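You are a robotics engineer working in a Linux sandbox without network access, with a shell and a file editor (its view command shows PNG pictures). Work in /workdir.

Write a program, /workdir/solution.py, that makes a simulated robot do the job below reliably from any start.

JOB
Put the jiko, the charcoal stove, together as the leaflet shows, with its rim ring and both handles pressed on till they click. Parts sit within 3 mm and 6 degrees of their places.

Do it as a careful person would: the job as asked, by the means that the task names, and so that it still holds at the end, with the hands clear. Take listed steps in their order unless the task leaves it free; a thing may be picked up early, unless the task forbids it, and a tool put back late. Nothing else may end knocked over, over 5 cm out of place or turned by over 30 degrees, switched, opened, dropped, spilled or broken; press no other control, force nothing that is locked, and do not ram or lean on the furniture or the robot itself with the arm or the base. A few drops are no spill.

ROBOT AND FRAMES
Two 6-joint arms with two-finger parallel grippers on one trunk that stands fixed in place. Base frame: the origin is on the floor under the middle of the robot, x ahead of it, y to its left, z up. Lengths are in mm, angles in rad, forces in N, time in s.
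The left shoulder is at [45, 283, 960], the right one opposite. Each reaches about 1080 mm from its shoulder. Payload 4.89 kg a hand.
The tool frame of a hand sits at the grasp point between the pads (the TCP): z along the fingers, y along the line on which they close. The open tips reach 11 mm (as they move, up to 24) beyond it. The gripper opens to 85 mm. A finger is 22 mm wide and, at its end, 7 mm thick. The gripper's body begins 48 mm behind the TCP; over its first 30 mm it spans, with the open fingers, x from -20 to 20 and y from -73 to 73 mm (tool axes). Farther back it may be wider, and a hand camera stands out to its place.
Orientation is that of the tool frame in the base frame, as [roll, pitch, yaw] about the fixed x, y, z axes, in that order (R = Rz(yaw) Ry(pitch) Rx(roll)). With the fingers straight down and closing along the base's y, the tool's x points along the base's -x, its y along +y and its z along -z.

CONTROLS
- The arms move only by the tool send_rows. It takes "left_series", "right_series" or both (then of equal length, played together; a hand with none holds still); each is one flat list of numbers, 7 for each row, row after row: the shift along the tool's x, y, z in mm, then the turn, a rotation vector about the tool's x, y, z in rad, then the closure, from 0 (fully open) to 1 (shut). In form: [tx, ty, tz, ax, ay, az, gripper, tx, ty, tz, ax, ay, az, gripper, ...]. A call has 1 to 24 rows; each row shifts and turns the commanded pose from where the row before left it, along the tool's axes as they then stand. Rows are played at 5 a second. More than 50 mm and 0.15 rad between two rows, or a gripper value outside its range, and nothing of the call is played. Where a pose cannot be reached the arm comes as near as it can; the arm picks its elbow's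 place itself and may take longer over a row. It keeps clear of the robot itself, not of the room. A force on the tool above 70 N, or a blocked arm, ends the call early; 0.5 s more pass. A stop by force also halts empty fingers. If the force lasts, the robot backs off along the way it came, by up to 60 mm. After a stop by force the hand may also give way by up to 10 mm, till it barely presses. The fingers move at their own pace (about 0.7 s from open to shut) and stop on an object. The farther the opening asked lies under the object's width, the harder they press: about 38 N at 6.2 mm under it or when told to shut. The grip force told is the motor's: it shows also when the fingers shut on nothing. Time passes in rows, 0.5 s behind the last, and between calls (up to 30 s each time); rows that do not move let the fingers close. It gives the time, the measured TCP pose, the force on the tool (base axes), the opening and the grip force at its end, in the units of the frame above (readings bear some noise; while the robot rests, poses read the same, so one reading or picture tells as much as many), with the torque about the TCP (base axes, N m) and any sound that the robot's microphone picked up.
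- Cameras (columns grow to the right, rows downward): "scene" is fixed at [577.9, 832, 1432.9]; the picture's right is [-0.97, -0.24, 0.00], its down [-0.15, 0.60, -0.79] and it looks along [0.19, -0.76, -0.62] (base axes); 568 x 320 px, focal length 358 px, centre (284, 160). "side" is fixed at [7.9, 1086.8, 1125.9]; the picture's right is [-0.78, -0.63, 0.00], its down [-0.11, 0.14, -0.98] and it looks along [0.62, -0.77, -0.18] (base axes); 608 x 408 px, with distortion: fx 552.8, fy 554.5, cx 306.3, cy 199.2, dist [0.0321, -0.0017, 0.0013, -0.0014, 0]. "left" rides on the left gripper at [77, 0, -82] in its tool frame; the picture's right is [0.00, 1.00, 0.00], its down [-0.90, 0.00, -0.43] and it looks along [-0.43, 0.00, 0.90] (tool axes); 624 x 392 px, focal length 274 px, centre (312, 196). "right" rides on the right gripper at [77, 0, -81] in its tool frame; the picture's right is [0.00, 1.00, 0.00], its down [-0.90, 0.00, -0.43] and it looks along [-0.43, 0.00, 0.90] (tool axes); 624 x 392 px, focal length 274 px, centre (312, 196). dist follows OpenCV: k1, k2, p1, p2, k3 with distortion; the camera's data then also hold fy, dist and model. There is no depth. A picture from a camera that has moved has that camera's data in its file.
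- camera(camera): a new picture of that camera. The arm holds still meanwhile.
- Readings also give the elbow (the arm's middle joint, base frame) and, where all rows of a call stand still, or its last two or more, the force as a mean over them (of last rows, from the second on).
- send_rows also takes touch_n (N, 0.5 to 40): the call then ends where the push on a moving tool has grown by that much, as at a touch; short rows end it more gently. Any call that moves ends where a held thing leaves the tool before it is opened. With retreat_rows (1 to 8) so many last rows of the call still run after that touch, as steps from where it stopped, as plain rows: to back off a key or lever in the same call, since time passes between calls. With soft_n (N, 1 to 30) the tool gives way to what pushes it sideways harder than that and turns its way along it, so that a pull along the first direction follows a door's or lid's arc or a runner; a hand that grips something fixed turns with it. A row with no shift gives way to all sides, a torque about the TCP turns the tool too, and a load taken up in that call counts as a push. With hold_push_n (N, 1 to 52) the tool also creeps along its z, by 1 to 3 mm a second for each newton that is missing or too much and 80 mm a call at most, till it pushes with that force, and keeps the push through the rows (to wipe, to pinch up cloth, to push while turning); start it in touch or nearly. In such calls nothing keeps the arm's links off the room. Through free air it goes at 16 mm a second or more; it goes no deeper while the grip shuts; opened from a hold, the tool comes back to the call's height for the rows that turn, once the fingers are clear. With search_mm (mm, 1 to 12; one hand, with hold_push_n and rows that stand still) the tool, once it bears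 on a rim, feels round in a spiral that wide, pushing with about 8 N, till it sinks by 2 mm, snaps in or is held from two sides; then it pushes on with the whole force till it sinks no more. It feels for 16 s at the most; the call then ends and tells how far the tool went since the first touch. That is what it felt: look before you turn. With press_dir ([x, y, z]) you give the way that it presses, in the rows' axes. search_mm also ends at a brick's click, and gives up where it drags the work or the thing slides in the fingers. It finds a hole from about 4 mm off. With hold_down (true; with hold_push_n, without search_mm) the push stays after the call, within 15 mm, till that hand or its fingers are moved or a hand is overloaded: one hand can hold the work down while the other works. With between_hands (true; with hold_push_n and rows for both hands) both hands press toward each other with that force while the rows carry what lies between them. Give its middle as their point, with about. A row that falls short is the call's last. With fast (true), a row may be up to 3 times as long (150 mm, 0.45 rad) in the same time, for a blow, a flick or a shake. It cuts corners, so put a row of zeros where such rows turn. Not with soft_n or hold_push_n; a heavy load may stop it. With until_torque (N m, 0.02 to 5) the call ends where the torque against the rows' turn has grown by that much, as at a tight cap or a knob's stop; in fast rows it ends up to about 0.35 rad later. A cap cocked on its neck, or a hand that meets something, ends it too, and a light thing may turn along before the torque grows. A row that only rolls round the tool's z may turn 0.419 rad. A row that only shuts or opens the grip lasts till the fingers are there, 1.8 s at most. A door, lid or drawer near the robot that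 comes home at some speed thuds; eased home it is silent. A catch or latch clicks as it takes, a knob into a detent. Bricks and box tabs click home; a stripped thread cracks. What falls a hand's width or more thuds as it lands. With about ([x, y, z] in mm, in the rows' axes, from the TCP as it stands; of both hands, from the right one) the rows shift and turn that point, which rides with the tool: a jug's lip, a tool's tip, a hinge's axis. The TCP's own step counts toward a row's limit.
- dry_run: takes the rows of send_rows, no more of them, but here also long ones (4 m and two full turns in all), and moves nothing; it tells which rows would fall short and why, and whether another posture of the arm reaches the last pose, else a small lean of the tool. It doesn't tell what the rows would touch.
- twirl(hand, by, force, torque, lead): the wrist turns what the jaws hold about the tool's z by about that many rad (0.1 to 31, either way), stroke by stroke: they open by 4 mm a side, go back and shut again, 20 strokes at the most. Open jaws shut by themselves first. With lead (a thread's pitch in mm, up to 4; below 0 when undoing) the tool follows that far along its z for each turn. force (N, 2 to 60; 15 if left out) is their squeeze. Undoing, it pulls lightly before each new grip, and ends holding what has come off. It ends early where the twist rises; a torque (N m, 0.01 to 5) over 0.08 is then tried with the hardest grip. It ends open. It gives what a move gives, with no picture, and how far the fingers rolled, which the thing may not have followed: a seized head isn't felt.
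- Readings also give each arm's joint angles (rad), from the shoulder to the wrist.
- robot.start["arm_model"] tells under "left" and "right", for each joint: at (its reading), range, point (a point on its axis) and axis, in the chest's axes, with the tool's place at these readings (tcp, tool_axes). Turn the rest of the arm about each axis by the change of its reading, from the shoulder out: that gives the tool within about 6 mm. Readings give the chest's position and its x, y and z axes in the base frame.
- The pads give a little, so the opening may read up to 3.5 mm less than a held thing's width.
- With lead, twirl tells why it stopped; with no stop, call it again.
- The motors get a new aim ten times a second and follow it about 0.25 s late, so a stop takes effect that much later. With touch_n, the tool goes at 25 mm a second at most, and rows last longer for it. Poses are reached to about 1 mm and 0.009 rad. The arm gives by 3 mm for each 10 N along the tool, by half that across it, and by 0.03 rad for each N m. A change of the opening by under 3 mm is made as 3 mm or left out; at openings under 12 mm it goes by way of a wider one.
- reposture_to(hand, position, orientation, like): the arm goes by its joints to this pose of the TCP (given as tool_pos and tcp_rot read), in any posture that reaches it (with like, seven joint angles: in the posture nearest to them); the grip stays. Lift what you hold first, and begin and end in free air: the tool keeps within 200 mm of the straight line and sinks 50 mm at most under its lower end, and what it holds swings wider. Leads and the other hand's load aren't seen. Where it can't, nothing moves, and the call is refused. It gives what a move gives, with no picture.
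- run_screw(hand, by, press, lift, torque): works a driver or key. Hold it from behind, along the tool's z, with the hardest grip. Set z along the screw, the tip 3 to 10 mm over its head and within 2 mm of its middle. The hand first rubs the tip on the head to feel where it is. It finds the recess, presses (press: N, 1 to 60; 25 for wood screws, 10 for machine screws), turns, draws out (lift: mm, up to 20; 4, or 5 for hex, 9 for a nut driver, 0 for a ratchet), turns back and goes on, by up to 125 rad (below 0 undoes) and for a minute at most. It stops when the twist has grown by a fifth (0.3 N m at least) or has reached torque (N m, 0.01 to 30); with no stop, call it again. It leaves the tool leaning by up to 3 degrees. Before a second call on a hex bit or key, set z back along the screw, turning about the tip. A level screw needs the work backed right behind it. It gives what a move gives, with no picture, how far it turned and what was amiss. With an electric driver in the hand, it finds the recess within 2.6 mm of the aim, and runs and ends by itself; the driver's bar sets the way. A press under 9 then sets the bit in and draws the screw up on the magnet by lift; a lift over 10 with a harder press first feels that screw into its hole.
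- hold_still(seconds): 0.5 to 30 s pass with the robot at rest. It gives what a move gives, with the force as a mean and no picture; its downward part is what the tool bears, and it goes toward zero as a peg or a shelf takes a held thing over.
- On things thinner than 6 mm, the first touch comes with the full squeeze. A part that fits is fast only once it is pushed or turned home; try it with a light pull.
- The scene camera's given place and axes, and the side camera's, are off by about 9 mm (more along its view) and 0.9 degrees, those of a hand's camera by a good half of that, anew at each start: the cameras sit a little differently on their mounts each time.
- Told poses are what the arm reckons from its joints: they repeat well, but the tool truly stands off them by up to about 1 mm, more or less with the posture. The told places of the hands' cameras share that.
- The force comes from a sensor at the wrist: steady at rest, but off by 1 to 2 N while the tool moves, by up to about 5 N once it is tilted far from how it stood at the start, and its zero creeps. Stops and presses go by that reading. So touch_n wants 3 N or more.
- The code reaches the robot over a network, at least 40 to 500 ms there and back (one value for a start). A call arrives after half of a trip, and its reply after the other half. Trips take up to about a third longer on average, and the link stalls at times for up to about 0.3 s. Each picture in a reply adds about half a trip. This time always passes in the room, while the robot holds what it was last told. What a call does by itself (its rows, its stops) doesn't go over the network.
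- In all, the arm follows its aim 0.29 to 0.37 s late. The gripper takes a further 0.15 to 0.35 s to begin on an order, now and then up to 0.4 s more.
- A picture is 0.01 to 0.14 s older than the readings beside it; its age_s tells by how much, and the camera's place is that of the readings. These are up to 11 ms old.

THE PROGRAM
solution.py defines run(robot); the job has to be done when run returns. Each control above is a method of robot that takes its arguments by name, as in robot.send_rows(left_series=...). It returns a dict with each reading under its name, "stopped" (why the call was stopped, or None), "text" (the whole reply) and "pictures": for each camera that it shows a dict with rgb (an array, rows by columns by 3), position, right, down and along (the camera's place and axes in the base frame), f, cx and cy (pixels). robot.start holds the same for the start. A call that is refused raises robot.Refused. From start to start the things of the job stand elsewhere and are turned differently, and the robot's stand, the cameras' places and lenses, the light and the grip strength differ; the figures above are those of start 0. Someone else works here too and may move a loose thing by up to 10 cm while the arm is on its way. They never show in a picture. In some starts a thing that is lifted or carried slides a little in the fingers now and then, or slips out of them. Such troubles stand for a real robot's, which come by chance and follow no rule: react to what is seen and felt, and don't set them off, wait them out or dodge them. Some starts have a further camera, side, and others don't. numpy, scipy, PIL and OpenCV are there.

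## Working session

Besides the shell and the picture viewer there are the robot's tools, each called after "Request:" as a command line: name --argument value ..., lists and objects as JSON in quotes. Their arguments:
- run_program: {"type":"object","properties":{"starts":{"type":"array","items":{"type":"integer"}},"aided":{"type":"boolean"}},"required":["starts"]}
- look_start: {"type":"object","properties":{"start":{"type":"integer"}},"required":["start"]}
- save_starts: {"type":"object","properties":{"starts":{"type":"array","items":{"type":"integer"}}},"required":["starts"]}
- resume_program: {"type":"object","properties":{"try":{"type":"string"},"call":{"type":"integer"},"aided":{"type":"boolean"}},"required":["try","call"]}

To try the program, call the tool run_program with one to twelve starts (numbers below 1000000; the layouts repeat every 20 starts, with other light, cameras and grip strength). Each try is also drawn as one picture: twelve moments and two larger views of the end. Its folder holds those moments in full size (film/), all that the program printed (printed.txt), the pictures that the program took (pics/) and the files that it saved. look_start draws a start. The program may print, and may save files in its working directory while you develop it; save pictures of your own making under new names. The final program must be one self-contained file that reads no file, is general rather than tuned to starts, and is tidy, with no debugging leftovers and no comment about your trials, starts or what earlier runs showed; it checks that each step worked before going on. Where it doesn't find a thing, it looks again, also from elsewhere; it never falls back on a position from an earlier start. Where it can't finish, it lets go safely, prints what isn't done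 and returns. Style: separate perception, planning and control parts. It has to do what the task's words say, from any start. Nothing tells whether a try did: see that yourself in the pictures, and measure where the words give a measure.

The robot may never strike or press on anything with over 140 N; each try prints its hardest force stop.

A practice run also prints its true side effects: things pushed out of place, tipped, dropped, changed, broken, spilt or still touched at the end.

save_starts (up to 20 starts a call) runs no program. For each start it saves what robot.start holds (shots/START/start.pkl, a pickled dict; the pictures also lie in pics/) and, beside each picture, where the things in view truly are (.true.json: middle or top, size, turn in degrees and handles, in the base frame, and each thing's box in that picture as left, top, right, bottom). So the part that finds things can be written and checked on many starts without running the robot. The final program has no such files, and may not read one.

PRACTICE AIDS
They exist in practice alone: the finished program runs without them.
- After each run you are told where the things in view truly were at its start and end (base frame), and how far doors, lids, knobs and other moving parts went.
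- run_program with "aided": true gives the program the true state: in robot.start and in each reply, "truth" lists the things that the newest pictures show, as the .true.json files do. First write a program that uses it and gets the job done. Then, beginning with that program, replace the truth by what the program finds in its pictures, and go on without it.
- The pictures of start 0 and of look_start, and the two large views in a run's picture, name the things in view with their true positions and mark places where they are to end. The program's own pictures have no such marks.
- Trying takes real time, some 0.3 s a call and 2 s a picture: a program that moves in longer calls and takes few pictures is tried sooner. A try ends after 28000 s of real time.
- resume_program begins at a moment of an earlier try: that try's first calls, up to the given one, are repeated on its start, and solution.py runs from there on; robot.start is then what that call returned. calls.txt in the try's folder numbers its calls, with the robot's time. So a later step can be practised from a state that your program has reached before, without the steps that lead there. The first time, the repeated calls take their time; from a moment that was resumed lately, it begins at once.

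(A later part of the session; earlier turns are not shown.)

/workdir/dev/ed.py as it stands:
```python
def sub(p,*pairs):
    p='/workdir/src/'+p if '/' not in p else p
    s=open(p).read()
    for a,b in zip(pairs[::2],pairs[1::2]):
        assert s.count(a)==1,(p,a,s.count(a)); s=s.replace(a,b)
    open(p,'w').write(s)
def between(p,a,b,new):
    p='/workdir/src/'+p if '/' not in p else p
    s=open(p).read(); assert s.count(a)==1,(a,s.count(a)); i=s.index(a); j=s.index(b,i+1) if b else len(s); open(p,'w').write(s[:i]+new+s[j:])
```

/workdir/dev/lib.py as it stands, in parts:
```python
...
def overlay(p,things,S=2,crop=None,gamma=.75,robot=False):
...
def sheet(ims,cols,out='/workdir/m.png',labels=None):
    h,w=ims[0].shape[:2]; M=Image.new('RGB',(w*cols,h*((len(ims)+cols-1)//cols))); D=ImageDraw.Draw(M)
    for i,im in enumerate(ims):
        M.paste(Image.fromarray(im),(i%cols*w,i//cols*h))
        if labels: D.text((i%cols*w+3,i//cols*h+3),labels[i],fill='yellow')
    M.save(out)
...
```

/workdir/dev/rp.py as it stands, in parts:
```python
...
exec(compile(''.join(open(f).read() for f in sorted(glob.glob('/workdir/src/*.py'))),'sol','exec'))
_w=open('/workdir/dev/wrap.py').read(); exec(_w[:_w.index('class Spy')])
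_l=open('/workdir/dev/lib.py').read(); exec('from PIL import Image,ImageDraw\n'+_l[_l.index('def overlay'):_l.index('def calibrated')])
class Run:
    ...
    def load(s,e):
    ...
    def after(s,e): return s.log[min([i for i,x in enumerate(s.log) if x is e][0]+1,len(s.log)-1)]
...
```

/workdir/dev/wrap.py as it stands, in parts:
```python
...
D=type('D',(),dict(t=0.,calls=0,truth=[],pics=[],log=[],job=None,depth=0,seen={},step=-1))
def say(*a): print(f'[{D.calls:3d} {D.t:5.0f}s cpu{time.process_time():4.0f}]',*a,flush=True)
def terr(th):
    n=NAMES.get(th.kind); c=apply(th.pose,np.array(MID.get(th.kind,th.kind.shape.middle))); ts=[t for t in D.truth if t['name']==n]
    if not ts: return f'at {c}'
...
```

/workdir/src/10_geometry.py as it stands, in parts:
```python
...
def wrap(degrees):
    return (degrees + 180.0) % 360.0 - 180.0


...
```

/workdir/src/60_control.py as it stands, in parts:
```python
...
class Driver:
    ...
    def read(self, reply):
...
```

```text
[384   906s cpu  54]     see pot rest   175/0.89 moved 0.2mm 0.2d err [-0.6 -0.6  0. ] yaw -0 tilt 90/90
[384   906s cpu  54]   stand_body ========
[384   906s cpu  55]   SETBACK no grip reaches the pot rest
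[384   906s cpu  55]   recover 
[384   906s cpu  55]   fill ======== pot rest 6
[388   912s cpu  55]     see pot rest   170/0.89 moved 0.2mm 0.1d err [-0.4 -0.5  0.2] yaw -0 tilt 90/90
[388   912s cpu  55]   stand_body ========
[388   912s cpu  55]   SETBACK no grip reaches the pot rest
Not done: fitting the right pot rest, fitting the right handle, fitting the left handle, the last look. Last setback: no grip reaches the pot rest.
[391   926s cpu  55] END rss 184

start 204: the program ran to its end; ended at 938 s after 470 calls; force stops 0; side effects: none; picture: runs/015_start204/film.png
truly, at the start (base frame, mm): jiko body middle [862.0, -25.0, 799.0], turned -90.0 degrees; ash pan middle [828.0, -430.0, 768.0], turned -90.0 degrees; clay liner middle [830.0, -285.0, 786.0], turned -90.0 degrees; iron grate middle [651.0, -172.0, 762.0], turned -144.0 degrees; pot rest middle [667.0, 380.0, 781.0], turned -94.0 degrees; pot rest middle [661.0, 293.0, 781.0], turned -94.0 degrees; pot rest middle [655.0, 206.0, 781.0], turned -94.0 degrees; rim ring middle [828.0, 235.0, 763.0], turned -5.0 degrees; wooden handle middle [804.0, -522.0, 747.0], turned 150.0 degrees; wooden handle middle [657.0, -370.0, 780.0], turned -168.0 degrees; liner board middle [780.0, -330.0, 756.0], turned -90.0 degrees; rim board middle [781.0, 288.0, 756.0], turned -94.0 degrees
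truly, at the end (base frame, mm): jiko body middle [805.0, 1.0, 799.0], turned -90.0 degrees; ash pan middle [746.0, 2.0, 765.0], turned -90.0 degrees; clay liner middle [798.0, 1.0, 837.0], turned -54.0 degrees; iron grate middle [801.0, 2.0, 827.0], turned -129.0 degrees; pot rest middle [749.0, -81.0, 861.0], turned -120.0 degrees; pot rest middle [756.0, 76.0, 861.0], turned 120.0 degrees; pot rest middle [883.0, 0.0, 861.0], turned 0.0 degrees; rim ring middle [798.0, 1.0, 864.0], turned -24.0 degrees; wooden handle middle [799.0, 129.0, 844.0], turned -90.0 degrees; wooden handle middle [797.0, -127.0, 844.0], turned -90.0 degrees; liner board middle [780.0, -330.0, 756.0], turned -90.0 degrees
 26.1
[448   891s cpu  56]        stopped in row 13 (left hand): TOUCH | heard None l [797.9 137.9 880.5] F[-0.5 -0.5  3.3] w19.5
[448   891s cpu  56]   press 
[452   896s cpu  56]        None | heard snap l [798.9 137.8 879.2] F[-2.9 -1.7 19.8] w19.5
[453   897s cpu  56]     clicked True
[454   898s cpu  56]   let_go l [799.  137.7 879.3] F[-1.3  0.2 -1.1] w19.5 remaining -0.6
[457   905s cpu  56]   check 
[459   905s cpu  56]     see body       136/0.88 moved 0.2mm 0.0d err [0.7 0.7 1.6] yaw -0 tilt 0/0
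[459   905s cpu  56]     see handle     84/0.87 moved 1.5mm 1.4d err [ 0.9  0.9 -0.1] yaw -179 tilt 1/0
[459   905s cpu  57]     fine handle    moved 1.0mm 0.4d err [0.6 0.6 0.8] yaw -179 tilt 1/0 SEAT 0.6mm 1.2d
[459   905s cpu  57]     fine body      moved 0.3mm 0.0d err [0.8 0.5 1.6] yaw -0 tilt 0/0 
[459   905s cpu  57]   review 
[467   924s cpu  60]     see body       208/0.85 moved 0.3mm 0.1d err [0.9 0.8 1.6] yaw -0 tilt 0/0
[467   924s cpu  60]     see ash pan    15/0.68 25/0.74 moved 2.1mm 0.9d err [-1.7  1.5 -0. ] yaw -0 tilt 1/0
[467   924s cpu  60]     fine ash pan   moved 0.3mm 0.1d err [-2.   1.6 -0.1] yaw -0 tilt 1/0 SEAT 2.0mm 0.6d
[467   924s cpu  60]     fine body      moved 0.4mm 0.0d err [0.6 1.  1.6] yaw -0 tilt 0/0 
[467   924s cpu  61]     see body       212/0.89 moved 0.3mm 0.0d err [0.9 0.9 1.6] yaw -0 tilt 0/0
[467   924s cpu  61]     see pot rest   77/0.85 moved 1.5mm 0.7d err [ 1.7  1.8 -0.5] yaw -0 tilt 0/0
[467   924s cpu  61]     fine pot rest  moved 1.4mm 0.9d err [0.8 1.4 0.5] yaw 1 tilt 1/0 SEAT 0.2mm 1.4d
[467   924s cpu  61]     fine body      moved 0.4mm 0.0d err [0.6 1.1 1.6] yaw -0 tilt 0/0 
[467   924s cpu  61]     see body       212/0.89 moved 0.4mm 0.0d err [0.9 0.9 1.6] yaw -0 tilt 0/0
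[467   924s cpu  61]     see pot rest   122/0.83 moved 1.4mm 0.8d err [ 1.3  0.2 -0.2] yaw -0 tilt 1/0
[467   924s cpu  62]     fine pot rest  moved 0.9mm 0.2d err [0.6 0.5 0.4] yaw -0 tilt 1/0 SEAT 0.5mm 0.7d
[467   924s cpu  62]     fine body      moved 0.3mm 0.0d err [0.6 1.  1.6] yaw -0 tilt 0/0 
[467   924s cpu  62]     see body       215/0.89 moved 0.3mm 0.0d err [0.8 0.9 1.6] yaw -0 tilt 0/0
[467   924s cpu  62]     see pot rest   34/0.66 10/0.50 moved 2.9mm 2.5d err [5.8 9.3 1.7] yaw -1 tilt 1/0
[467   924s cpu  62]     fine pot rest  moved 1.3mm 0.8d err [5.4 9.5 0.4] yaw -1 tilt 2/0 SEAT 0.9mm 1.9d
[467   924s cpu  62]     fine body      moved 0.6mm 0.0d err [0.3 1.1 1.6] yaw -1 tilt 0/0 
[470   938s cpu  62] END rss 184

start 205: the program ran to its end; ended at 1044 s after 519 calls; force stops 0; side effects: none; picture: runs/015_start205/film.png
truly, at the start (base frame, mm): jiko body middle [871.0, 36.0, 799.0], turned -3.0 degrees; ash pan middle [878.0, -380.0, 768.0], turned -90.0 degrees; clay liner middle [880.0, -235.0, 786.0], turned -90.0 degrees; iron grate middle [706.0, -190.0, 764.0], turned 176.0 degrees; pot rest middle [710.0, 419.0, 781.0], turned -92.0 degrees; pot rest middle [706.0, 332.0, 781.0], turned -92.0 degrees; pot rest middle [703.0, 245.0, 781.0], turned -92.0 degrees; rim ring middle [872.0, 284.0, 763.0], turned 173.0 degrees; wooden handle middle [792.0, -450.0, 750.0], turned -140.0 degrees; wooden handle middle [745.0, -346.0, 756.0], turned 14.0 degrees; liner board middle [830.0, -280.0, 756.0], turned -90.0 degrees
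truly, at the end (base frame, mm): jiko body middle [853.0, 39.0, 799.0], turned -93.0 degrees; ash pan middle [794.0, 43.0, 765.0], turned -93.0 degrees; clay liner middle [847.0, 40.0, 837.0], turned 30.0 degrees; iron grate middle [846.0, 39.0, 827.0], turned -173.0 degrees; pot rest middle [799.0, -32.0, 861.0], turned -124.0 degrees; pot rest middle [808.0, 116.0, 861.0], turned 117.0 degrees; pot rest middle [932.0, 35.0, 861.0], turned -4.0 degrees; rim ring middle [846.0, 39.0, 864.0], turned 156.0 degrees; wooden handle middle [854.0, 167.0, 844.0], turned -93.0 degrees; wooden handle middle [839.0, -89.0, 844.0], turned 87.0 degrees
   stopped in row 12 (left hand): TOUCH | heard None l [853.8 175.2 879. ] F[0.  0.6 1.1] w19.6
[498   998s cpu  66]   press 
[502  1003s cpu  66]        None | heard snap l [854.1 174.6 877.6] F[-4.2 -0.5 18.1] w19.6
[503  1004s cpu  66]     clicked True
[503  1004s cpu  66]   let_go l [854.1 174.4 877.6] F[ 0.1  0.8 -1.8] w19.6 remaining 0.5
[506  1012s cpu  66]   check 
[508  1012s cpu  67]     see body       147/0.87 moved 0.3mm 0.0d err [ 0.2 -0.2 -0.1] yaw -0 tilt 0/0
[508  1012s cpu  67]     see handle     76/0.86 moved 0.5mm 1.0d err [ 0.1  0.  -0.1] yaw -180 tilt 1/0
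[508  1012s cpu  67]     fine handle    moved 1.2mm 0.2d err [-0.9 -0.5 -0.2] yaw -180 tilt 1/0 SEAT 0.5mm 0.9d
[508  1012s cpu  67]     fine body      moved 0.4mm 0.1d err [-0.1 -0.5 -0.1] yaw -0 tilt 0/0 
[508  1012s cpu  67]   review 
[516  1028s cpu  70]     see body       234/0.90 moved 0.4mm 0.0d err [ 0.2 -0.2 -0.1] yaw -0 tilt 0/0
[516  1028s cpu  70]     see ash pan    57/0.82 moved 0.2mm 0.1d err [-1.4 -0.1 -0.5] yaw -0 tilt 0/0
[516  1028s cpu  70]     fine ash pan   moved 0.2mm 0.1d err [-1.5  0.1 -0.4] yaw -0 tilt 0/0 SEAT 0.8mm 0.4d
[516  1028s cpu  70]     fine body      moved 0.1mm 0.0d err [ 0.2 -0.1 -0.1] yaw -0 tilt 0/0 
[516  1028s cpu  70]     see body       240/0.90 moved 0.1mm 0.0d err [ 0.2 -0.2 -0.1] yaw -0 tilt 0/0
[516  1028s cpu  71]     see pot rest   57/0.70 -46/0.13 moved 1.6mm 2.2d err [ 0.5  0.2 -1.6] yaw 0 tilt 2/2
[516  1028s cpu  71]     fine pot rest  moved 1.6mm 1.0d err [-0.   0.5 -0.1] yaw -0 tilt 2/2 SEAT 1.8mm 2.2d
[516  1028s cpu  71]     fine body      moved 0.1mm 0.0d err [ 0.2 -0.1 -0.1] yaw -0 tilt 0/0 
[516  1028s cpu  71]     see body       238/0.90 moved 0.1mm 0.0d err [ 0.2 -0.2 -0.1] yaw -0 tilt 0/0
[516  1028s cpu  71]     see pot rest   147/0.89 moved 0.7mm 0.5d err [ 0.5 -0.5 -0.7] yaw 0 tilt 0/0
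[516  1028s cpu  72]     fine pot rest  moved 0.3mm 0.2d err [ 0.5 -0.3 -0.6] yaw 0 tilt 0/0 SEAT 1.0mm 0.7d
[516  1028s cpu  72]     fine body      moved 0.1mm 0.0d err [ 0.2 -0.1 -0.1] yaw -0 tilt 0/0 
[516  1028s cpu  72]     see body       239/0.90 moved 0.1mm 0.0d err [ 0.2 -0.2 -0.1] yaw -0 tilt 0/0
[516  1028s cpu  72]     see pot rest   129/0.85 moved 0.6mm 0.5d err [ 0.6 -0.5 -0.9] yaw 0 tilt 0/0
[516  1028s cpu  72]     fine pot rest  moved 0.5mm 0.2d err [ 0.9 -0.2 -0.6] yaw 0 tilt 0/0 SEAT 0.7mm 0.5d
[516  1028s cpu  72]     fine body      moved 0.0mm 0.0d err [ 0.2 -0.1 -0.1] yaw -0 tilt 0/0 
[519  1044s cpu  72] END rss 183

start 206: the program ran to its end; ended at 1352 s after 644 calls; force stops 0; side effects: none; picture: runs/015_start206/film.png
truly, at the start (base frame, mm): jiko body middle [848.0, 36.0, 799.0], turned 8.0 degrees; ash pan middle [891.0, -375.0, 768.0], turned -89.0 degrees; clay liner middle [892.0, -230.0, 786.0], turned -89.0 degrees; iron grate middle [713.0, -183.0, 764.0], turned -69.0 degrees; pot rest middle [698.0, 432.0, 781.0], turned -92.0 degrees; pot rest middle [695.0, 345.0, 781.0], turned -92.0 degrees; pot rest middle [693.0, 258.0, 781.0], turned -92.0 degrees; rim ring middle [859.0, 319.0, 763.0], turned -53.0 degrees; wooden handle middle [714.0, -433.0, 752.0], turned -67.0 degrees; wooden handle middle [867.0, -463.0, 747.0], turned 109.0 degrees; rim board middle [815.0, 345.0, 756.0], turned -92.0 degrees; liner board middle [842.0, -275.0, 756.0], turned -89.0 degrees
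truly, at the end (base frame, mm): jiko body middle [854.0, 79.0, 799.0], turned -89.0 degrees; ash pan middle [795.0, 78.0, 765.0], turned -89.0 degrees; clay liner middle [848.0, 79.0, 837.0], turned -4.0 degrees; iron grate middle [848.0, 79.0, 827.0], turned 26.0 degrees; pot rest middle [805.0, 4.0, 861.0], turned -119.0 degrees; pot rest middle [804.0, 152.0, 861.0], turned 121.0 degrees; pot rest middle [932.0, 80.0, 861.0], turned 1.0 degrees; rim ring middle [847.0, 79.0, 864.0], turned -67.0 degrees; wooden handle middle [849.0, -49.0, 844.0], turned -89.0 degrees; wooden handle middle [846.0, 207.0, 844.0], turned -89.0 degrees; rim board middle [812.0, 345.0, 756.0], turned -92.0 degrees
13 (left hand): TOUCH | heard None l [845.5 213.8 879.4] F[0.3 0.9 1.8] w19.6
[622  1303s cpu  82]   press 
[626  1308s cpu  82]        None | heard snap l [845.7 214.  878. ] F[-1.7  0.8 18.2] w19.6
[627  1310s cpu  82]     clicked True
[627  1310s cpu  82]   let_go l [845.7 213.9 878. ] F[ 0.7  1.6 -1.7] w19.6 remaining -0.7
[630  1317s cpu  82]   check 
[632  1317s cpu  83]     see body       167/0.90 moved 1.0mm 0.1d err [-0.6 -0.8  0.2] yaw -0 tilt 0/0
[632  1317s cpu  83]     see handle     106/0.89 moved 0.1mm 1.1d err [-0.8 -0.7 -0.2] yaw 179 tilt 1/0
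[632  1317s cpu  83]     fine handle    moved 1.5mm 0.4d err [-0.6 -2.1  0.1] yaw 179 tilt 1/0 SEAT 0.6mm 1.4d
[632  1317s cpu  83]     fine body      moved 0.8mm 0.1d err [-0.6 -1.7  0.2] yaw -0 tilt 0/0 
[632  1317s cpu  83]   review 
[640  1335s cpu  86]     see body       148/0.86 moved 1.0mm 0.2d err [ 0.3 -1.3  0.2] yaw -0 tilt 0/0
[640  1335s cpu  86]     see ash pan    7/0.65 3/0.57 moved 1.4mm 0.1d err [-2.3 -1.5 -0.6] yaw -0 tilt 0/0
[640  1335s cpu  86]     fine ash pan   moved 0.6mm 0.1d err [-1.9 -1.8 -0.8] yaw -1 tilt 1/0 SEAT 1.1mm 0.6d
[640  1335s cpu  86]     fine body      moved 0.2mm 0.0d err [ 0.4 -1.4  0.2] yaw -0 tilt 0/0 
[640  1335s cpu  87]     see body       150/0.86 moved 0.2mm 0.0d err [ 0.4 -1.2  0.2] yaw -0 tilt 0/0
[640  1335s cpu  87]     see pot rest   32/0.70 -60/0.14 moved 2.6mm 2.3d err [ 0.7 -0.7 -4.5] yaw -0 tilt 2/0
[640  1335s cpu  87]     fine pot rest  moved 2.8mm 0.7d err [ 0.4 -0.9 -1.7] yaw -0 tilt 3/0 SEAT 1.1mm 2.6d
[640  1335s cpu  87]     fine body      moved 0.5mm 0.1d err [ 0.5 -1.7  0.2] yaw -0 tilt 0/0 
[640  1335s cpu  87]     see body       152/0.86 moved 0.4mm 0.0d err [ 0.5 -1.3  0.2] yaw -0 tilt 0/0
[640  1335s cpu  87]     see pot rest   68/0.75 moved 1.0mm 1.4d err [ 0.2 -1.7 -1.3] yaw -0 tilt 0/0
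[640  1335s cpu  88]     fine pot rest  moved 0.7mm 0.1d err [ 0.1 -2.2 -0.8] yaw -0 tilt 0/0 SEAT 0.6mm 0.5d
[640  1335s cpu  88]     fine body      moved 0.3mm 0.0d err [ 0.4 -1.6  0.2] yaw -0 tilt 0/0 
[640  1335s cpu  88]     see body       147/0.85 moved 0.3mm 0.0d err [ 0.5 -1.3  0.2] yaw -0 tilt 0/0
[640  1335s cpu  88]     see pot rest   60/0.71 -45/0.33 moved 0.7mm 1.5d err [ 0.6 -1.  -0.7] yaw -0 tilt 2/2
[640  1335s cpu  88]     fine pot rest  moved 0.4mm 0.3d err [ 0.6 -1.3 -0.5] yaw -0 tilt 2/2 SEAT 0.9mm 2.2d
[640  1335s cpu  88]     fine body      moved 0.3mm 0.0d err [ 0.5 -1.6  0.2] yaw -0 tilt 0/0 
[644  1352s cpu  88] END rss 188

start 207: the program ran to its end; ended at 1064 s after 548 calls; force stops 0; side effects: none; picture: runs/015_start207/film.png
truly, at the start (base frame, mm): jiko body middle [930.0, -110.0, 799.0], turned -93.0 degrees; ash pan middle [887.0, -601.0, 765.0], turned -18.0 degrees; clay liner middle [891.0, -386.0, 786.0], turned -91.0 degrees; iron grate middle [719.0, -276.0, 763.0], turned -155.0 degrees; pot rest middle [720.0, 274.0, 781.0], turned -91.0 degrees; pot rest middle [718.0, 187.0, 781.0], turned -91.0 degrees; pot rest middle [715.0, 100.0, 781.0], turned -91.0 degrees; rim ring middle [905.0, 198.0, 763.0], turned -79.0 degrees; wooden handle middle [688.0, -580.0, 752.0], turned -74.0 degrees; wooden handle middle [758.0, -480.0, 756.0], turned 168.0 degrees; rim board middle [838.0, 187.0, 756.0], turned -91.0 degrees; liner board middle [840.0, -430.0, 756.0], turned -91.0 degrees
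truly, at the end (base frame, mm): jiko body middle [856.0, -98.0, 799.0], turned -91.0 degrees; ash pan middle [797.0, -97.0, 765.0], turned -91.0 degrees; clay liner middle [851.0, -97.0, 837.0], turned -55.0 degrees; iron grate middle [849.0, -98.0, 827.0], turned -139.0 degrees; pot rest middle [934.0, -99.0, 861.0], turned 0.0 degrees; pot rest middle [806.0, -171.0, 861.0], turned -120.0 degrees; pot rest middle [807.0, -23.0, 861.0], turned 119.0 degrees; rim ring middle [850.0, -98.0, 864.0], turned -100.0 degrees; wooden handle middle [851.0, 30.0, 844.0], turned -90.0 degrees; wooden handle middle [848.0, -226.0, 844.0], turned -90.0 degrees; liner board middle [840.0, -430.0, 756.0], turned -91.0 degrees
7] yaw 0 tilt 0/0
[536  1037s cpu  71]     see handle     77/0.89 moved 0.7mm 1.1d err [ 0.6 -0.2 -0.2] yaw -180 tilt 1/0
[536  1037s cpu  71]     fine handle    moved 1.0mm 0.8d err [0.2 0.5 0.3] yaw 180 tilt 0/0 SEAT 0.4mm 0.6d
[536  1037s cpu  71]     fine body      moved 0.3mm 0.0d err [ 0.6 -0.2  0.7] yaw 0 tilt 0/0 
[536  1037s cpu  71]   review 
[544  1052s cpu  74]     see body       237/0.85 moved 0.8mm 0.0d err [ 1.  -0.9  0.7] yaw 0 tilt 0/0
[544  1052s cpu  74]     see ash pan    103/0.89 moved 0.2mm 0.2d err [-0.9 -1.5 -0. ] yaw 0 tilt 1/0
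[544  1052s cpu  74]     fine ash pan   moved 0.6mm 0.1d err [-1.3 -1.9  0.2] yaw 0 tilt 0/0 SEAT 0.9mm 0.5d
[544  1052s cpu  74]     fine body      moved 0.3mm 0.0d err [ 0.8 -1.   0.7] yaw 0 tilt 0/0 
[544  1052s cpu  74]     see body       221/0.83 moved 0.2mm 0.0d err [ 1.  -1.   0.7] yaw 0 tilt 0/0
[544  1052s cpu  74]     see pot rest   47/0.78 moved 2.7mm 1.7d err [ 1.4 -0.7 -3.2] yaw 0 tilt 0/0
[544  1052s cpu  74]     fine pot rest  moved 0.5mm 0.4d err [ 1.1 -0.9 -3.5] yaw 0 tilt 0/0 SEAT 3.0mm 1.2d
[544  1052s cpu  74]     fine body      moved 0.2mm 0.0d err [ 0.9 -1.1  0.7] yaw 0 tilt 0/0 
[544  1052s cpu  74]   fill ======== pot rest 4
[544  1052s cpu  74]   check 
[546  1052s cpu  75]     see body       156/0.87 moved 1.0mm 0.0d err [ 0.7 -0.1  0.7] yaw 0 tilt 0/0
[546  1052s cpu  75]     see pot rest   28/0.73 moved 1.2mm 1.9d err [ 1.  -0.1 -2.3] yaw -1 tilt 1/0
[546  1052s cpu  75]     fine pot rest  moved 2.1mm 0.1d err [ 0.8  0.1 -0.2] yaw -1 tilt 1/0 SEAT 0.4mm 1.4d
[546  1052s cpu  75]     fine body      moved 0.4mm 0.0d err [0.5 0.1 0.7] yaw 0 tilt 0/0 
[546  1052s cpu  75]     see body       227/0.84 moved 1.1mm 0.0d err [ 1.  -0.9  0.7] yaw 0 tilt 0/0
[546  1052s cpu  75]     see pot rest   118/0.90 moved 0.6mm 0.4d err [ 0.8 -1.2 -1.1] yaw 0 tilt 2/2
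[546  1052s cpu  75]     fine pot rest  moved 2.0mm 0.3d err [ 0.6 -1.3  0.9] yaw 1 tilt 2/2 SEAT 1.7mm 1.8d
[546  1052s cpu  75]     fine body      moved 0.3mm 0.1d err [ 0.8 -1.1  0.7] yaw 0 tilt 0/0 
[546  1052s cpu  76]     see body       222/0.83 moved 0.3mm 0.0d err [ 1.  -1.   0.7] yaw 0 tilt 0/0
[546  1052s cpu  76]     see pot rest   137/0.88 moved 0.6mm 0.8d err [ 0.6 -0.5 -0.9] yaw -0 tilt 1/0
[546  1052s cpu  76]     fine pot rest  moved 1.7mm 0.2d err [ 0.3 -0.9  0.6] yaw -0 tilt 1/0 SEAT 1.2mm 0.9d
[546  1052s cpu  76]     fine body      moved 0.2mm 0.0d err [ 0.8 -1.   0.7] yaw 0 tilt 0/0 
[548  1064s cpu  76] END rss 190

start 208: the program ran to its end; ended at 1006 s after 464 calls; force stops 0; side effects: none; picture: runs/015_start208/film.png
truly, at the start (base frame, mm): jiko body middle [877.0, -9.0, 799.0], turned 2.0 degrees; ash pan middle [867.0, -442.0, 768.0], turned -97.0 degrees; clay liner middle [886.0, -298.0, 786.0], turned -97.0 degrees; iron grate middle [741.0, -251.0, 764.0], turned -97.0 degrees; pot rest middle [697.0, 370.0, 781.0], turned -83.0 degrees; pot rest middle [708.0, 284.0, 781.0], turned -83.0 degrees; pot rest middle [719.0, 198.0, 781.0], turned -83.0 degrees; rim ring middle [868.0, 386.0, 763.0], turned 62.0 degrees; wooden handle middle [724.0, -354.0, 782.0], turned -97.0 degrees; wooden handle middle [728.0, -468.0, 753.0], turned 90.0 degrees; rim board middle [827.0, 303.0, 756.0], turned -83.0 degrees; liner board middle [831.0, -337.0, 756.0], turned -97.0 degrees
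truly, at the end (base frame, mm): jiko body middle [855.0, -1.0, 799.0], turned -90.0 degrees; ash pan middle [795.0, -2.0, 765.0], turned -90.0 degrees; clay liner middle [849.0, -1.0, 837.0], turned -57.0 degrees; iron grate middle [846.0, -1.0, 827.0], turned -71.0 degrees; pot rest middle [805.0, -75.0, 861.0], turned -119.0 degrees; pot rest middle [806.0, 72.0, 861.0], turned 120.0 degrees; pot rest middle [934.0, 0.0, 861.0], turned -1.0 degrees; rim ring middle [848.0, -1.0, 864.0], turned 27.0 degrees; wooden handle middle [848.0, -129.0, 844.0], turned -90.0 degrees; wooden handle middle [848.0, 127.0, 844.0], turned 90.0 degrees
957s cpu  62]        stopped in row 13 (left hand): TOUCH | heard None l [847.3 134.7 881.3] F[ 1.3 -0.9  0.6] w19.5
[442   957s cpu  62]   press 
[446   962s cpu  62]        None | heard snap l [847.9 134.7 880. ] F[-2.1 -1.  17.2] w19.5
[447   964s cpu  62]     clicked True
[448   965s cpu  62]   let_go l [847.9 134.6 880. ] F[ 1.  0. -3.] w19.5 remaining 0.4
[451   973s cpu  62]   check 
[453   973s cpu  62]     see body       164/0.93 moved 0.4mm 0.0d err [-0.5 -0.7  0.9] yaw 0 tilt 0/0
[453   973s cpu  62]     see handle     85/0.90 moved 0.9mm 0.5d err [-0.  -0.6 -0.1] yaw -180 tilt 0/0
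[453   973s cpu  62]     fine handle    moved 0.9mm 0.5d err [-0.4 -0.7  0.7] yaw -180 tilt 0/0 SEAT 0.1mm 0.1d
[453   973s cpu  62]     fine body      moved 0.1mm 0.0d err [-0.5 -0.8  0.9] yaw -0 tilt 0/0 
[453   973s cpu  62]   review 
[461   990s cpu  65]     see body       244/0.88 moved 0.6mm 0.1d err [-0.1 -0.3  0.9] yaw 0 tilt 0/0
[461   990s cpu  65]     see ash pan    113/0.92 moved 0.2mm 0.4d err [-1.2 -0.3  0.6] yaw 0 tilt 0/0
[461   990s cpu  65]     fine ash pan   moved 0.8mm 0.2d err [-2.  -0.4  0.7] yaw 0 tilt 0/0 SEAT 1.5mm 0.4d
[461   990s cpu  65]     fine body      moved 0.5mm 0.1d err [-0.5 -0.4  0.9] yaw 0 tilt 0/0 
[461   990s cpu  65]     see body       256/0.88 moved 0.5mm 0.0d err [-0.1 -0.3  0.9] yaw 0 tilt 0/0
[461   990s cpu  66]     see pot rest   44/0.82 moved 0.9mm 2.4d err [-0.2 -0.6 -0.3] yaw 0 tilt 4/2
[461   990s cpu  66]     fine pot rest  moved 1.3mm 1.9d err [-0.7 -0.4  0.9] yaw 0 tilt 2/2 SEAT 1.6mm 2.4d
[461   990s cpu  66]     fine body      moved 0.4mm 0.0d err [-0.5 -0.4  0.9] yaw 0 tilt 0/0 
[461   990s cpu  66]     see body       254/0.88 moved 0.4mm 0.0d err [-0.1 -0.3  0.9] yaw 0 tilt 0/0
[461   990s cpu  66]     see pot rest   127/0.88 moved 1.0mm 1.1d err [-0.1  0.2 -0.2] yaw 0 tilt 1/0
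[461   990s cpu  66]     fine pot rest  moved 0.9mm 0.1d err [-0.8  0.   0.4] yaw 0 tilt 1/0 SEAT 0.7mm 0.6d
[461   990s cpu  66]     fine body      moved 0.4mm 0.1d err [-0.4 -0.4  0.9] yaw 0 tilt 0/0 
[461   990s cpu  67]     see body       254/0.88 moved 0.4mm 0.1d err [-0.1 -0.3  0.9] yaw 0 tilt 0/0
[461   990s cpu  67]     see pot rest   144/0.91 moved 0.6mm 1.2d err [ 0.5  0.4 -0.3] yaw -0 tilt 1/0
[461   990s cpu  67]     fine pot rest  moved 1.2mm 0.1d err [-0.4  0.2  0.5] yaw -0 tilt 1/0 SEAT 1.0mm 1.3d
[461   990s cpu  67]     fine body      moved 0.4mm 0.0d err [-0.5 -0.4  0.9] yaw 0 tilt 0/0 
[464  1006s cpu  67] END rss 182

start 209: the program ran to its end; ended at 986 s after 473 calls; force stops 0; side effects: none; picture: runs/015_start209/film.png
truly, at the start (base frame, mm): jiko body middle [820.0, 124.0, 799.0], turned -2.0 degrees; ash pan middle [828.0, -330.0, 768.0], turned -90.0 degrees; clay liner middle [830.0, -185.0, 786.0], turned -90.0 degrees; iron grate middle [642.0, -76.0, 762.0], turned -1.0 degrees; pot rest middle [658.0, 485.0, 781.0], turned -92.0 degrees; pot rest middle [655.0, 398.0, 781.0], turned -92.0 degrees; pot rest middle [651.0, 311.0, 781.0], turned -92.0 degrees; rim ring middle [840.0, 402.0, 763.0], turned 12.0 degrees; wooden handle middle [702.0, -430.0, 747.0], turned 163.0 degrees; wooden handle middle [647.0, -349.0, 756.0], turned -174.0 degrees; rim board middle [775.0, 397.0, 756.0], turned -92.0 degrees; liner board middle [780.0, -230.0, 756.0], turned -90.0 degrees
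truly, at the end (base frame, mm): jiko body middle [799.0, 98.0, 799.0], turned -89.0 degrees; ash pan middle [740.0, 97.0, 765.0], turned -89.0 degrees; clay liner middle [794.0, 99.0, 837.0], turned -53.0 degrees; iron grate middle [792.0, 99.0, 827.0], turned 5.0 degrees; pot rest middle [751.0, 24.0, 861.0], turned -120.0 degrees; pot rest middle [748.0, 171.0, 861.0], turned 120.0 degrees; pot rest middle [878.0, 99.0, 861.0], turned 1.0 degrees; rim ring middle [793.0, 98.0, 864.0], turned 21.0 degrees; wooden handle middle [791.0, 226.0, 844.0], turned -89.0 degrees; wooden handle middle [794.0, -30.0, 844.0], turned 91.0 degrees; rim board middle [775.0, 397.0, 756.0], turned -92.0 degrees
 ] remaining 25.8
[450   934s cpu  55]        stopped in row 13 (left hand): TOUCH | heard None l [791.6 234.7 880.5] F[-0.5 -0.2  0. ] w19.6
[450   934s cpu  55]   press 
[454   939s cpu  55]        None | heard snap l [791.5 234.4 879.1] F[-4.7 -2.1 17.8] w19.6
[455   940s cpu  55]     clicked True
[455   940s cpu  55]   let_go l [791.5 234.3 879.2] F[ 0.2  0.9 -6.6] w19.6 remaining 0.0
[458   948s cpu  55]   check 
[460   948s cpu  55]     see body       195/0.94 moved 0.4mm 0.0d err [0.  0.6 0.7] yaw -0 tilt 0/0
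[460   948s cpu  55]     see handle     123/0.90 moved 1.0mm 1.3d err [ 0.1  0.3 -0.5] yaw 179 tilt 1/0
[460   948s cpu  56]     fine handle    moved 1.0mm 0.5d err [0.6 0.1 0.3] yaw 179 tilt 2/0 SEAT 0.8mm 1.7d
[460   948s cpu  56]     fine body      moved 0.3mm 0.0d err [0.3 0.4 0.7] yaw -0 tilt 0/0 
[460   948s cpu  56]   review 
[469   968s cpu  58]     see body       238/0.88 moved 0.0mm 0.0d err [0.3 0.4 0.7] yaw -0 tilt 0/0
[469   968s cpu  58]     see ash pan    57/0.89 moved 0.8mm 0.1d err [-1.5 -0.1  0.6] yaw -0 tilt 1/0
[469   968s cpu  59]     fine ash pan   moved 0.9mm 0.1d err [-1.6  0.7  0.3] yaw -1 tilt 1/0 SEAT 0.9mm 0.6d
[469   968s cpu  59]     fine body      moved 0.7mm 0.1d err [0.3 1.1 0.7] yaw -0 tilt 0/0 
[469   968s cpu  59]     see body       218/0.86 moved 0.7mm 0.0d err [0.3 0.5 0.7] yaw -0 tilt 0/0
[469   968s cpu  59]     see pot rest   73/0.92 moved 0.6mm 0.6d err [0.1 0.1 0.4] yaw -0 tilt 1/1
[469   968s cpu  59]     fine pot rest  moved 0.9mm 0.4d err [-0.1  0.9  0.6] yaw -0 tilt 2/1 SEAT 1.1mm 1.6d
[469   968s cpu  59]     fine body      moved 0.7mm 0.0d err [0.3 1.1 0.7] yaw -0 tilt 0/0 
[469   968s cpu  59]     see body       218/0.86 moved 0.7mm 0.0d err [0.3 0.5 0.7] yaw -0 tilt 0/0
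[469   968s cpu  60]     see pot rest   159/0.87 moved 1.5mm 2.3d err [ 0.3  0.5 -0.2] yaw -0 tilt 2/2
[469   968s cpu  60]     fine pot rest  moved 1.1mm 0.4d err [-0.1  1.4  0.4] yaw -1 tilt 1/2 SEAT 1.6mm 1.9d
[469   968s cpu  60]     fine body      moved 0.5mm 0.0d err [0.3 1.  0.7] yaw -0 tilt 0/0 
[469   968s cpu  60]     see body       221/0.87 moved 0.5mm 0.0d err [0.3 0.5 0.7] yaw -0 tilt 0/0
[469   968s cpu  60]     see pot rest   143/0.88 moved 1.2mm 0.4d err [ 0.1  0.1 -0.2] yaw 0 tilt 0/0
[469   968s cpu  60]     fine pot rest  moved 1.2mm 0.4d err [0.2 1.3 0.1] yaw 0 tilt 0/0 SEAT 0.8mm 0.7d
[469   968s cpu  60]     fine body      moved 0.6mm 0.0d err [0.3 1.1 0.7] yaw -0 tilt 0/0 
[473   985s cpu  60] END rss 186

start 213: the program ran to its end; ended at 924 s after 460 calls; force stops 0; side effects: none; picture: runs/015_start213/film.png
truly, at the start (base frame, mm): jiko body middle [863.0, -25.0, 799.0], turned -99.0 degrees; ash pan middle [719.0, -530.0, 759.0], turned 93.0 degrees; clay liner middle [830.0, -285.0, 786.0], turned -90.0 degrees; iron grate middle [638.0, -144.0, 760.0], turned -125.0 degrees; pot rest middle [658.0, 378.0, 781.0], turned -90.0 degrees; pot rest middle [658.0, 291.0, 781.0], turned -90.0 degrees; pot rest middle [659.0, 204.0, 781.0], turned -90.0 degrees; rim ring middle [829.0, 375.0, 763.0], turned -59.0 degrees; wooden handle middle [675.0, -360.0, 782.0], turned -90.0 degrees; wooden handle middle [728.0, -425.0, 774.0], turned 84.0 degrees; rim board middle [778.0, 295.0, 756.0], turned -90.0 degrees; liner board middle [780.0, -330.0, 756.0], turned -90.0 degrees
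truly, at the end (base frame, mm): jiko body middle [744.0, 45.0, 799.0], turned -91.0 degrees; ash pan middle [685.0, 46.0, 765.0], turned -91.0 degrees; clay liner middle [739.0, 45.0, 837.0], turned 37.0 degrees; iron grate middle [737.0, 46.0, 827.0], turned -108.0 degrees; pot rest middle [694.0, -28.0, 861.0], turned -121.0 degrees; pot rest middle [696.0, 119.0, 861.0], turned 119.0 degrees; pot rest middle [823.0, 44.0, 861.0], turned -1.0 degrees; rim ring middle [737.0, 45.0, 864.0], turned -41.0 degrees; wooden handle middle [735.0, -83.0, 844.0], turned -91.0 degrees; wooden handle middle [740.0, 173.0, 844.0], turned 89.0 degrees; liner board middle [780.0, -330.0, 756.0], turned -90.0 degrees; rim board middle [778.0, 295.0, 756.0], turned -90.0 degrees
8.7] F[-1.1  0.1 -0.8] w19.6
[435   853s cpu  63]   push 8.0 remaining 20.2
[436   872s cpu  63]     pushed: remaining -0.4 [733.4 177.7 877.9] [ -4.1 -19.6   8. ]
[436   872s cpu  63]   press 
[441   878s cpu  63]        None | heard snap r [733.7 179.2 876.1] F[ -1.1 -19.7  24.2] w19.6
[442   879s cpu  63]     clicked True
[445   882s cpu  63]   let_go r [733.9 176.8 876.5] F[ 1.2 -3.5  8.4] w19.6 remaining -1.8
[448   891s cpu  63]   check 
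[450   891s cpu  63]     see body       109/0.89 moved 1.4mm 0.9d err [0.6 0.1 2. ] yaw 0 tilt 0/0
[450   891s cpu  63]     see handle     92/0.91 moved 0.7mm 1.2d err [-0.   0.3  1. ] yaw -1 tilt 1/0
[450   891s cpu  63]     fine handle    moved 1.1mm 0.4d err [0.3 0.8 2. ] yaw -1 tilt 1/0 SEAT 0.4mm 1.3d
[450   891s cpu  63]     fine body      moved 0.6mm 0.1d err [1.1 0.2 2. ] yaw 0 tilt 0/0 
[450   891s cpu  63]   review 
[458   914s cpu  72]     see body       187/0.90 moved 0.6mm 0.1d err [0.6 0.5 2. ] yaw 0 tilt 0/0
[458   914s cpu  72]     see ash pan    35/0.80 moved 0.5mm 0.3d err [-1.1  1.3  1.1] yaw 0 tilt 0/0
[458   914s cpu  72]     fine ash pan   moved 0.3mm 0.2d err [-1.2  1.6  1. ] yaw 0 tilt 0/0 SEAT 1.0mm 0.4d
[458   914s cpu  72]     fine body      moved 0.2mm 0.0d err [0.6 0.6 2. ] yaw 0 tilt 0/0 
[458   914s cpu  72]     see body       184/0.90 moved 0.1mm 0.0d err [0.6 0.5 2. ] yaw 0 tilt 0/0
[458   914s cpu  72]     see pot rest   88/0.85 moved 2.3mm 1.6d err [ 0.4  0.6 -1.8] yaw -0 tilt 1/0
[458   914s cpu  73]     fine pot rest  moved 2.5mm 0.4d err [0.1 0.6 0.7] yaw -0 tilt 1/0 SEAT 0.5mm 0.8d
[458   914s cpu  73]     fine body      moved 0.1mm 0.0d err [0.6 0.7 2. ] yaw 0 tilt 0/0 
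[458   914s cpu  73]     see body       185/0.90 moved 0.1mm 0.0d err [0.6 0.5 2. ] yaw 0 tilt 0/0
[458   914s cpu  73]     see pot rest   64/0.81 moved 1.3mm 1.1d err [1.1 0.7 0.6] yaw 0 tilt 1/0
[458   914s cpu  73]     fine pot rest  moved 0.3mm 0.6d err [1.2 0.9 0.8] yaw 0 tilt 1/0 SEAT 0.7mm 0.7d
[458   914s cpu  73]     fine body      moved 0.1mm 0.0d err [0.6 0.7 2. ] yaw 0 tilt 0/0 
[458   914s cpu  73]     see body       180/0.90 moved 0.1mm 0.0d err [0.6 0.5 2. ] yaw 0 tilt 0/0
[458   914s cpu  74]     see pot rest   53/0.78 moved 1.3mm 0.6d err [0.3 0.9 0.8] yaw -1 tilt 0/0
[458   914s cpu  74]     fine pot rest  moved 0.3mm 0.1d err [0.4 1.1 0.8] yaw -1 tilt 0/0 SEAT 0.5mm 0.8d
[458   914s cpu  74]     fine body      moved 0.1mm 0.0d err [0.6 0.6 2. ] yaw 0 tilt 0/0 
[460   924s cpu  74] END rss 186
```

```bash
cd /workdir; python - <<'E'
exec(open('dev/ed.py').read())
sub('dev/wrap.py',"def say(*a): print(f'[{D.calls:3d} {D.t:5.0f}s cpu{time.process_time():4.0f}]',*a,flush=True)",
"def say(*a):\n    with open('log.txt','a') as f: print(f'[{D.calls:3d} {D.t:5.0f}s cpu{time.process_time():4.0f}]',*a,file=f)\n    if 'SETBACK' in str(a[0]): print(D.calls,*a[1:],flush=True)")
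E
for d in runs/015*; do echo $d; cp $d/printed.txt $d/log.txt; grep -E "SETBACK|thud|crack" $d/printed.txt | cut -c1-150 | uniq -f 5 -c | head -14; done
```

```text
runs/015_start200
runs/015_start202
      1 [203   409s cpu  36]   SETBACK the grate is not in its place
     10 [307   619s cpu  47]   SETBACK a finger met something on its way to the pot rest
runs/015_start203
      1 [326   769s cpu  46]   SETBACK the pot rest did not go in
      1 [332   788s cpu  46]   SETBACK the pot rest can't be seated as it is held
      8 [360   861s cpu  51]   SETBACK no grip reaches the pot rest
runs/015_start204
      1 [324   644s cpu  43]   SETBACK the pot rest has shifted
      1 [329   661s cpu  45]   SETBACK the pot rest can't be seated as it is held
runs/015_start205
      1 [275   561s cpu  42]   SETBACK the body has been moved
      1 [317   648s cpu  49]   SETBACK the pot rest left the left hand
      1 [408   824s cpu  57]        stopped in row 14 (right hand): the held thing left the tool; the commanded pose is now the measured one | heard thud r [ 
      1 [408   824s cpu  57]   SETBACK the handle left the right hand
runs/015_start206
      1 [191   397s cpu  33]   SETBACK the grate is not in its place
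      1 [368   754s cpu  53]   SETBACK the pot rest can't be seated as it is held
      1 [378   778s cpu  57]   SETBACK the pot rest has been moved
      1 [397   819s cpu  60]   SETBACK the pot rest can't be seated as it is held
      1 [411   849s cpu  62]   SETBACK the pot rest left the left hand
      1 [419   869s cpu  64]   SETBACK the pot rest has been moved
      1 [439   916s cpu  68]   SETBACK the pot rest has shifted
      1 [444   932s cpu  68]   SETBACK the pot rest can't be seated as it is held
      2 [472   991s cpu  72]   SETBACK no grip reaches the pot rest
runs/015_start207
      1 [ 75   148s cpu  21]   SETBACK the ash pan has shifted in the hand
      2 [240   471s cpu  36]   SETBACK the pot rest can't be seated as it is held
      1 [346   676s cpu  50]   SETBACK the pot rest is not in its place
      1 [407   812s cpu  61]   SETBACK the pot rest was not where it was last seen
runs/015_start208
      1 [ 31    73s cpu  16]   SETBACK the body has been moved
      1 [ 72   164s cpu  22]   SETBACK a finger met something on its way to the ash pan
      1 [303   672s cpu  48]   SETBACK the pot rest has shifted
runs/015_start209
      1 [133   286s cpu  25]   SETBACK the grate left the left hand
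      1 [186   399s cpu  30]   SETBACK a finger met something on its way to the rim ring
runs/015_start213
      1 [ 66   136s cpu  20]   SETBACK the body has been moved
```

```bash
cd /workdir; S(){ awk -v a=$2 -v b=$3 '{n=substr($0,2,3)+0} n>=a&&n<=b' runs/$1/log.txt | grep -v "see body\|fine body" | cut -c1-190 | sed 's/ cpu *[0-9]*\]/]/; s/stopped in row//; s/the commanded pose is now the measured one//; s/  */ /g'; }; declare -f S > dev/S.sh; S 015_start202 296 308; echo; S 015_start203 300 364
```

```text
[298 598s] see pot rest 35/0.62 59/0.58 moved 3.9mm 179.5d err [-2.6 -0.3 -0.7] yaw -0 tilt 4/3
[298 598s] close_in pot rest w8 pt[-1. 0. 56.] l [707.3 158.1 814.3] lean 48 slack 0.33
[302 610s] see pot rest 25/0.87 moved 4.1mm 1.0d err [-1.9 -4.1 -2.2] yaw -0 tilt 4/3
[302 610s] fine pot rest moved 1.9mm 0.5d err [-1.6 -1.6 -1.7] yaw -0 tilt 3/3 
[306 616s] 6 (left hand): TOUCH | heard None l [708.7 163.5 819.3] F[-2.8 0.8 -0.1] w24.0
[307 619s] SETBACK a finger met something on its way to the pot rest
[307 619s] recover 
[307 619s] fill ======== pot rest 4

[302 720s] widths [8.4] [array([-0.4, -0.7, -0.5])]
[304 724s] see pot rest 27/0.89 moved 3.4mm 2.2d err [-1.4 4.6 -2.7] yaw -0 tilt 4/4
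[304 724s] insert l [ 742.7 -116.2 902.8] lean 2 slack 0.31
[304 724s] aim 
[309 736s] see pot rest 98/0.91 moved 3.5mm 2.6d err [ 0.2 1.5 -1. ] yaw -0 tilt 2/2
[309 736s] fine pot rest moved 1.9mm 0.5d err [-0.8 0.2 0. ] yaw -0 tilt 2/2 
[317 751s] see pot rest 105/0.91 moved 0.6mm 0.2d err [0.1 0.5 0.1] yaw -0 tilt 0/0
[317 751s] fine pot rest moved 1.1mm 0.3d err [-0.6 -0.1 0.6] yaw -0 tilt 0/0 
[320 757s] aimed [ 744.9 -112.6 922.1] remaining 23.8
[321 760s] 12 (left hand): TOUCH | heard None l [ 744.1 -112.6 902.7] F[-0.1 -0.8 0.8] w8.0
[322 762s] 3 (left hand): TOUCH | heard None l [ 744.1 -112.7 902.6] F[ 0.1 -0.4 0.8] w8.0
[323 763s] 3 (left hand): TOUCH | heard None l [ 744. -112.8 902.6] F[ 0.5 -0.3 0.8] w8.0
[324 765s] 3 (left hand): TOUCH | heard None l [ 744. -112.8 902.6] F[0.7 0.3 0.7] w8.0
[325 766s] 3 (left hand): TOUCH | heard None l [ 744. -112.8 902.6] F[ 1. -0.3 0.8] w8.0
[326 769s] SETBACK the pot rest did not go in
[326 769s] recover 
[326 769s] fill ======== pot rest 6
[326 769s] hand_over 
[326 769s] set_down 
[329 780s] 11 (left hand): TOUCH | heard None l [673.5 -98.2 810.1] F[ 0.5 -0.5 0.4] w8.0
[329 780s] let_go l [673.5 -98.2 810.1] F[ 0.5 -0.5 0.4] w8.0 remaining -88.2
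[332 788s] SETBACK the pot rest can't be seated as it is held
[332 788s] recover 
[332 788s] fill ======== pot rest 6
[336 798s] see pot rest -63/0.10 117/0.94 moved 32.4mm 109.1d err [-0.6 -0.2 -0.6] yaw -0 tilt 90/90
[341 810s] see pot rest 167/0.94 moved 0.3mm 0.3d err [-0.8 -0.2 -0.4] yaw -0 tilt 90/90
[341 810s] stand_body ========
[341 810s] close_in body w27 pt[-128.2 0. 83. ] l [798.9 109.2 841.6] lean 0 slack 0.78 | w27 pt[128.2 0. 83. ] r [ 797.9 -147.2 841.6] lean 0 slack 0.85
[353 845s] widths [26.8, 26.8] [array([ 0.3, -0.2, 0.3]), array([0.6, 0.1, 0.5])]
[355 851s] let_go l [799.3 148.2 842. ] F[ 0.8 -0.1 -17.3] w26.8 r [ 800. -109.2 841.8] F[ -1.8 1.1 -16.6] w26.8
[360 861s] SETBACK no grip reaches the pot rest
[360 861s] recover 
[360 861s] fill ======== pot rest 6
[364 871s] see pot rest 189/0.95 moved 0.6mm 0.5d err [-0.5 -0.6 0. ] yaw -0 tilt 90/90
[364 871s] stand_body ========
[364 871s] SETBACK no grip reaches the pot rest
[364 871s] recover 
[364 871s] fill ======== pot rest 6
```

```bash
cd /workdir; cat > dev/ov.py <<'E'
# usage: ov.py run call[:name] ... : raw + overlay of the logged perception call's pictures
exec(open('/workdir/dev/rp.py').read())
r=Run(sys.argv[1]); ims=[]; lab=[]; S=int(os.environ.get('S',1))
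for c in sys.argv[2:]:
    call,_,name=c.partition(':'); es=[e for e in r.log if e['call']==int(call) and name in('',e['name'])]; e=es[-1]
    w,a,ps=r.load(e); w2=r.load(r.after(e))[0]; t=a[0][0] if isinstance(a[0],list) else a[0]
    for p in ps:
        crop=(t.middle,(624,392)) if S>1 and isinstance(t,Thing) else None
        if os.environ.get('RAW','1')=='1': ims.append(overlay(p,[],S,crop,.7).copy()); lab.append(f'{call} {p.arm.side}')
        if os.environ.get('OV','1')=='1': ims.append(overlay(p,w2.things,S,crop,.7).copy()); lab.append(f"{call} {e['name']}")
sheet(ims,int(os.environ.get('C',2)),labels=lab)
E
python dev/ov.py 015_start202 302:refine
```

```text
(no output)
```

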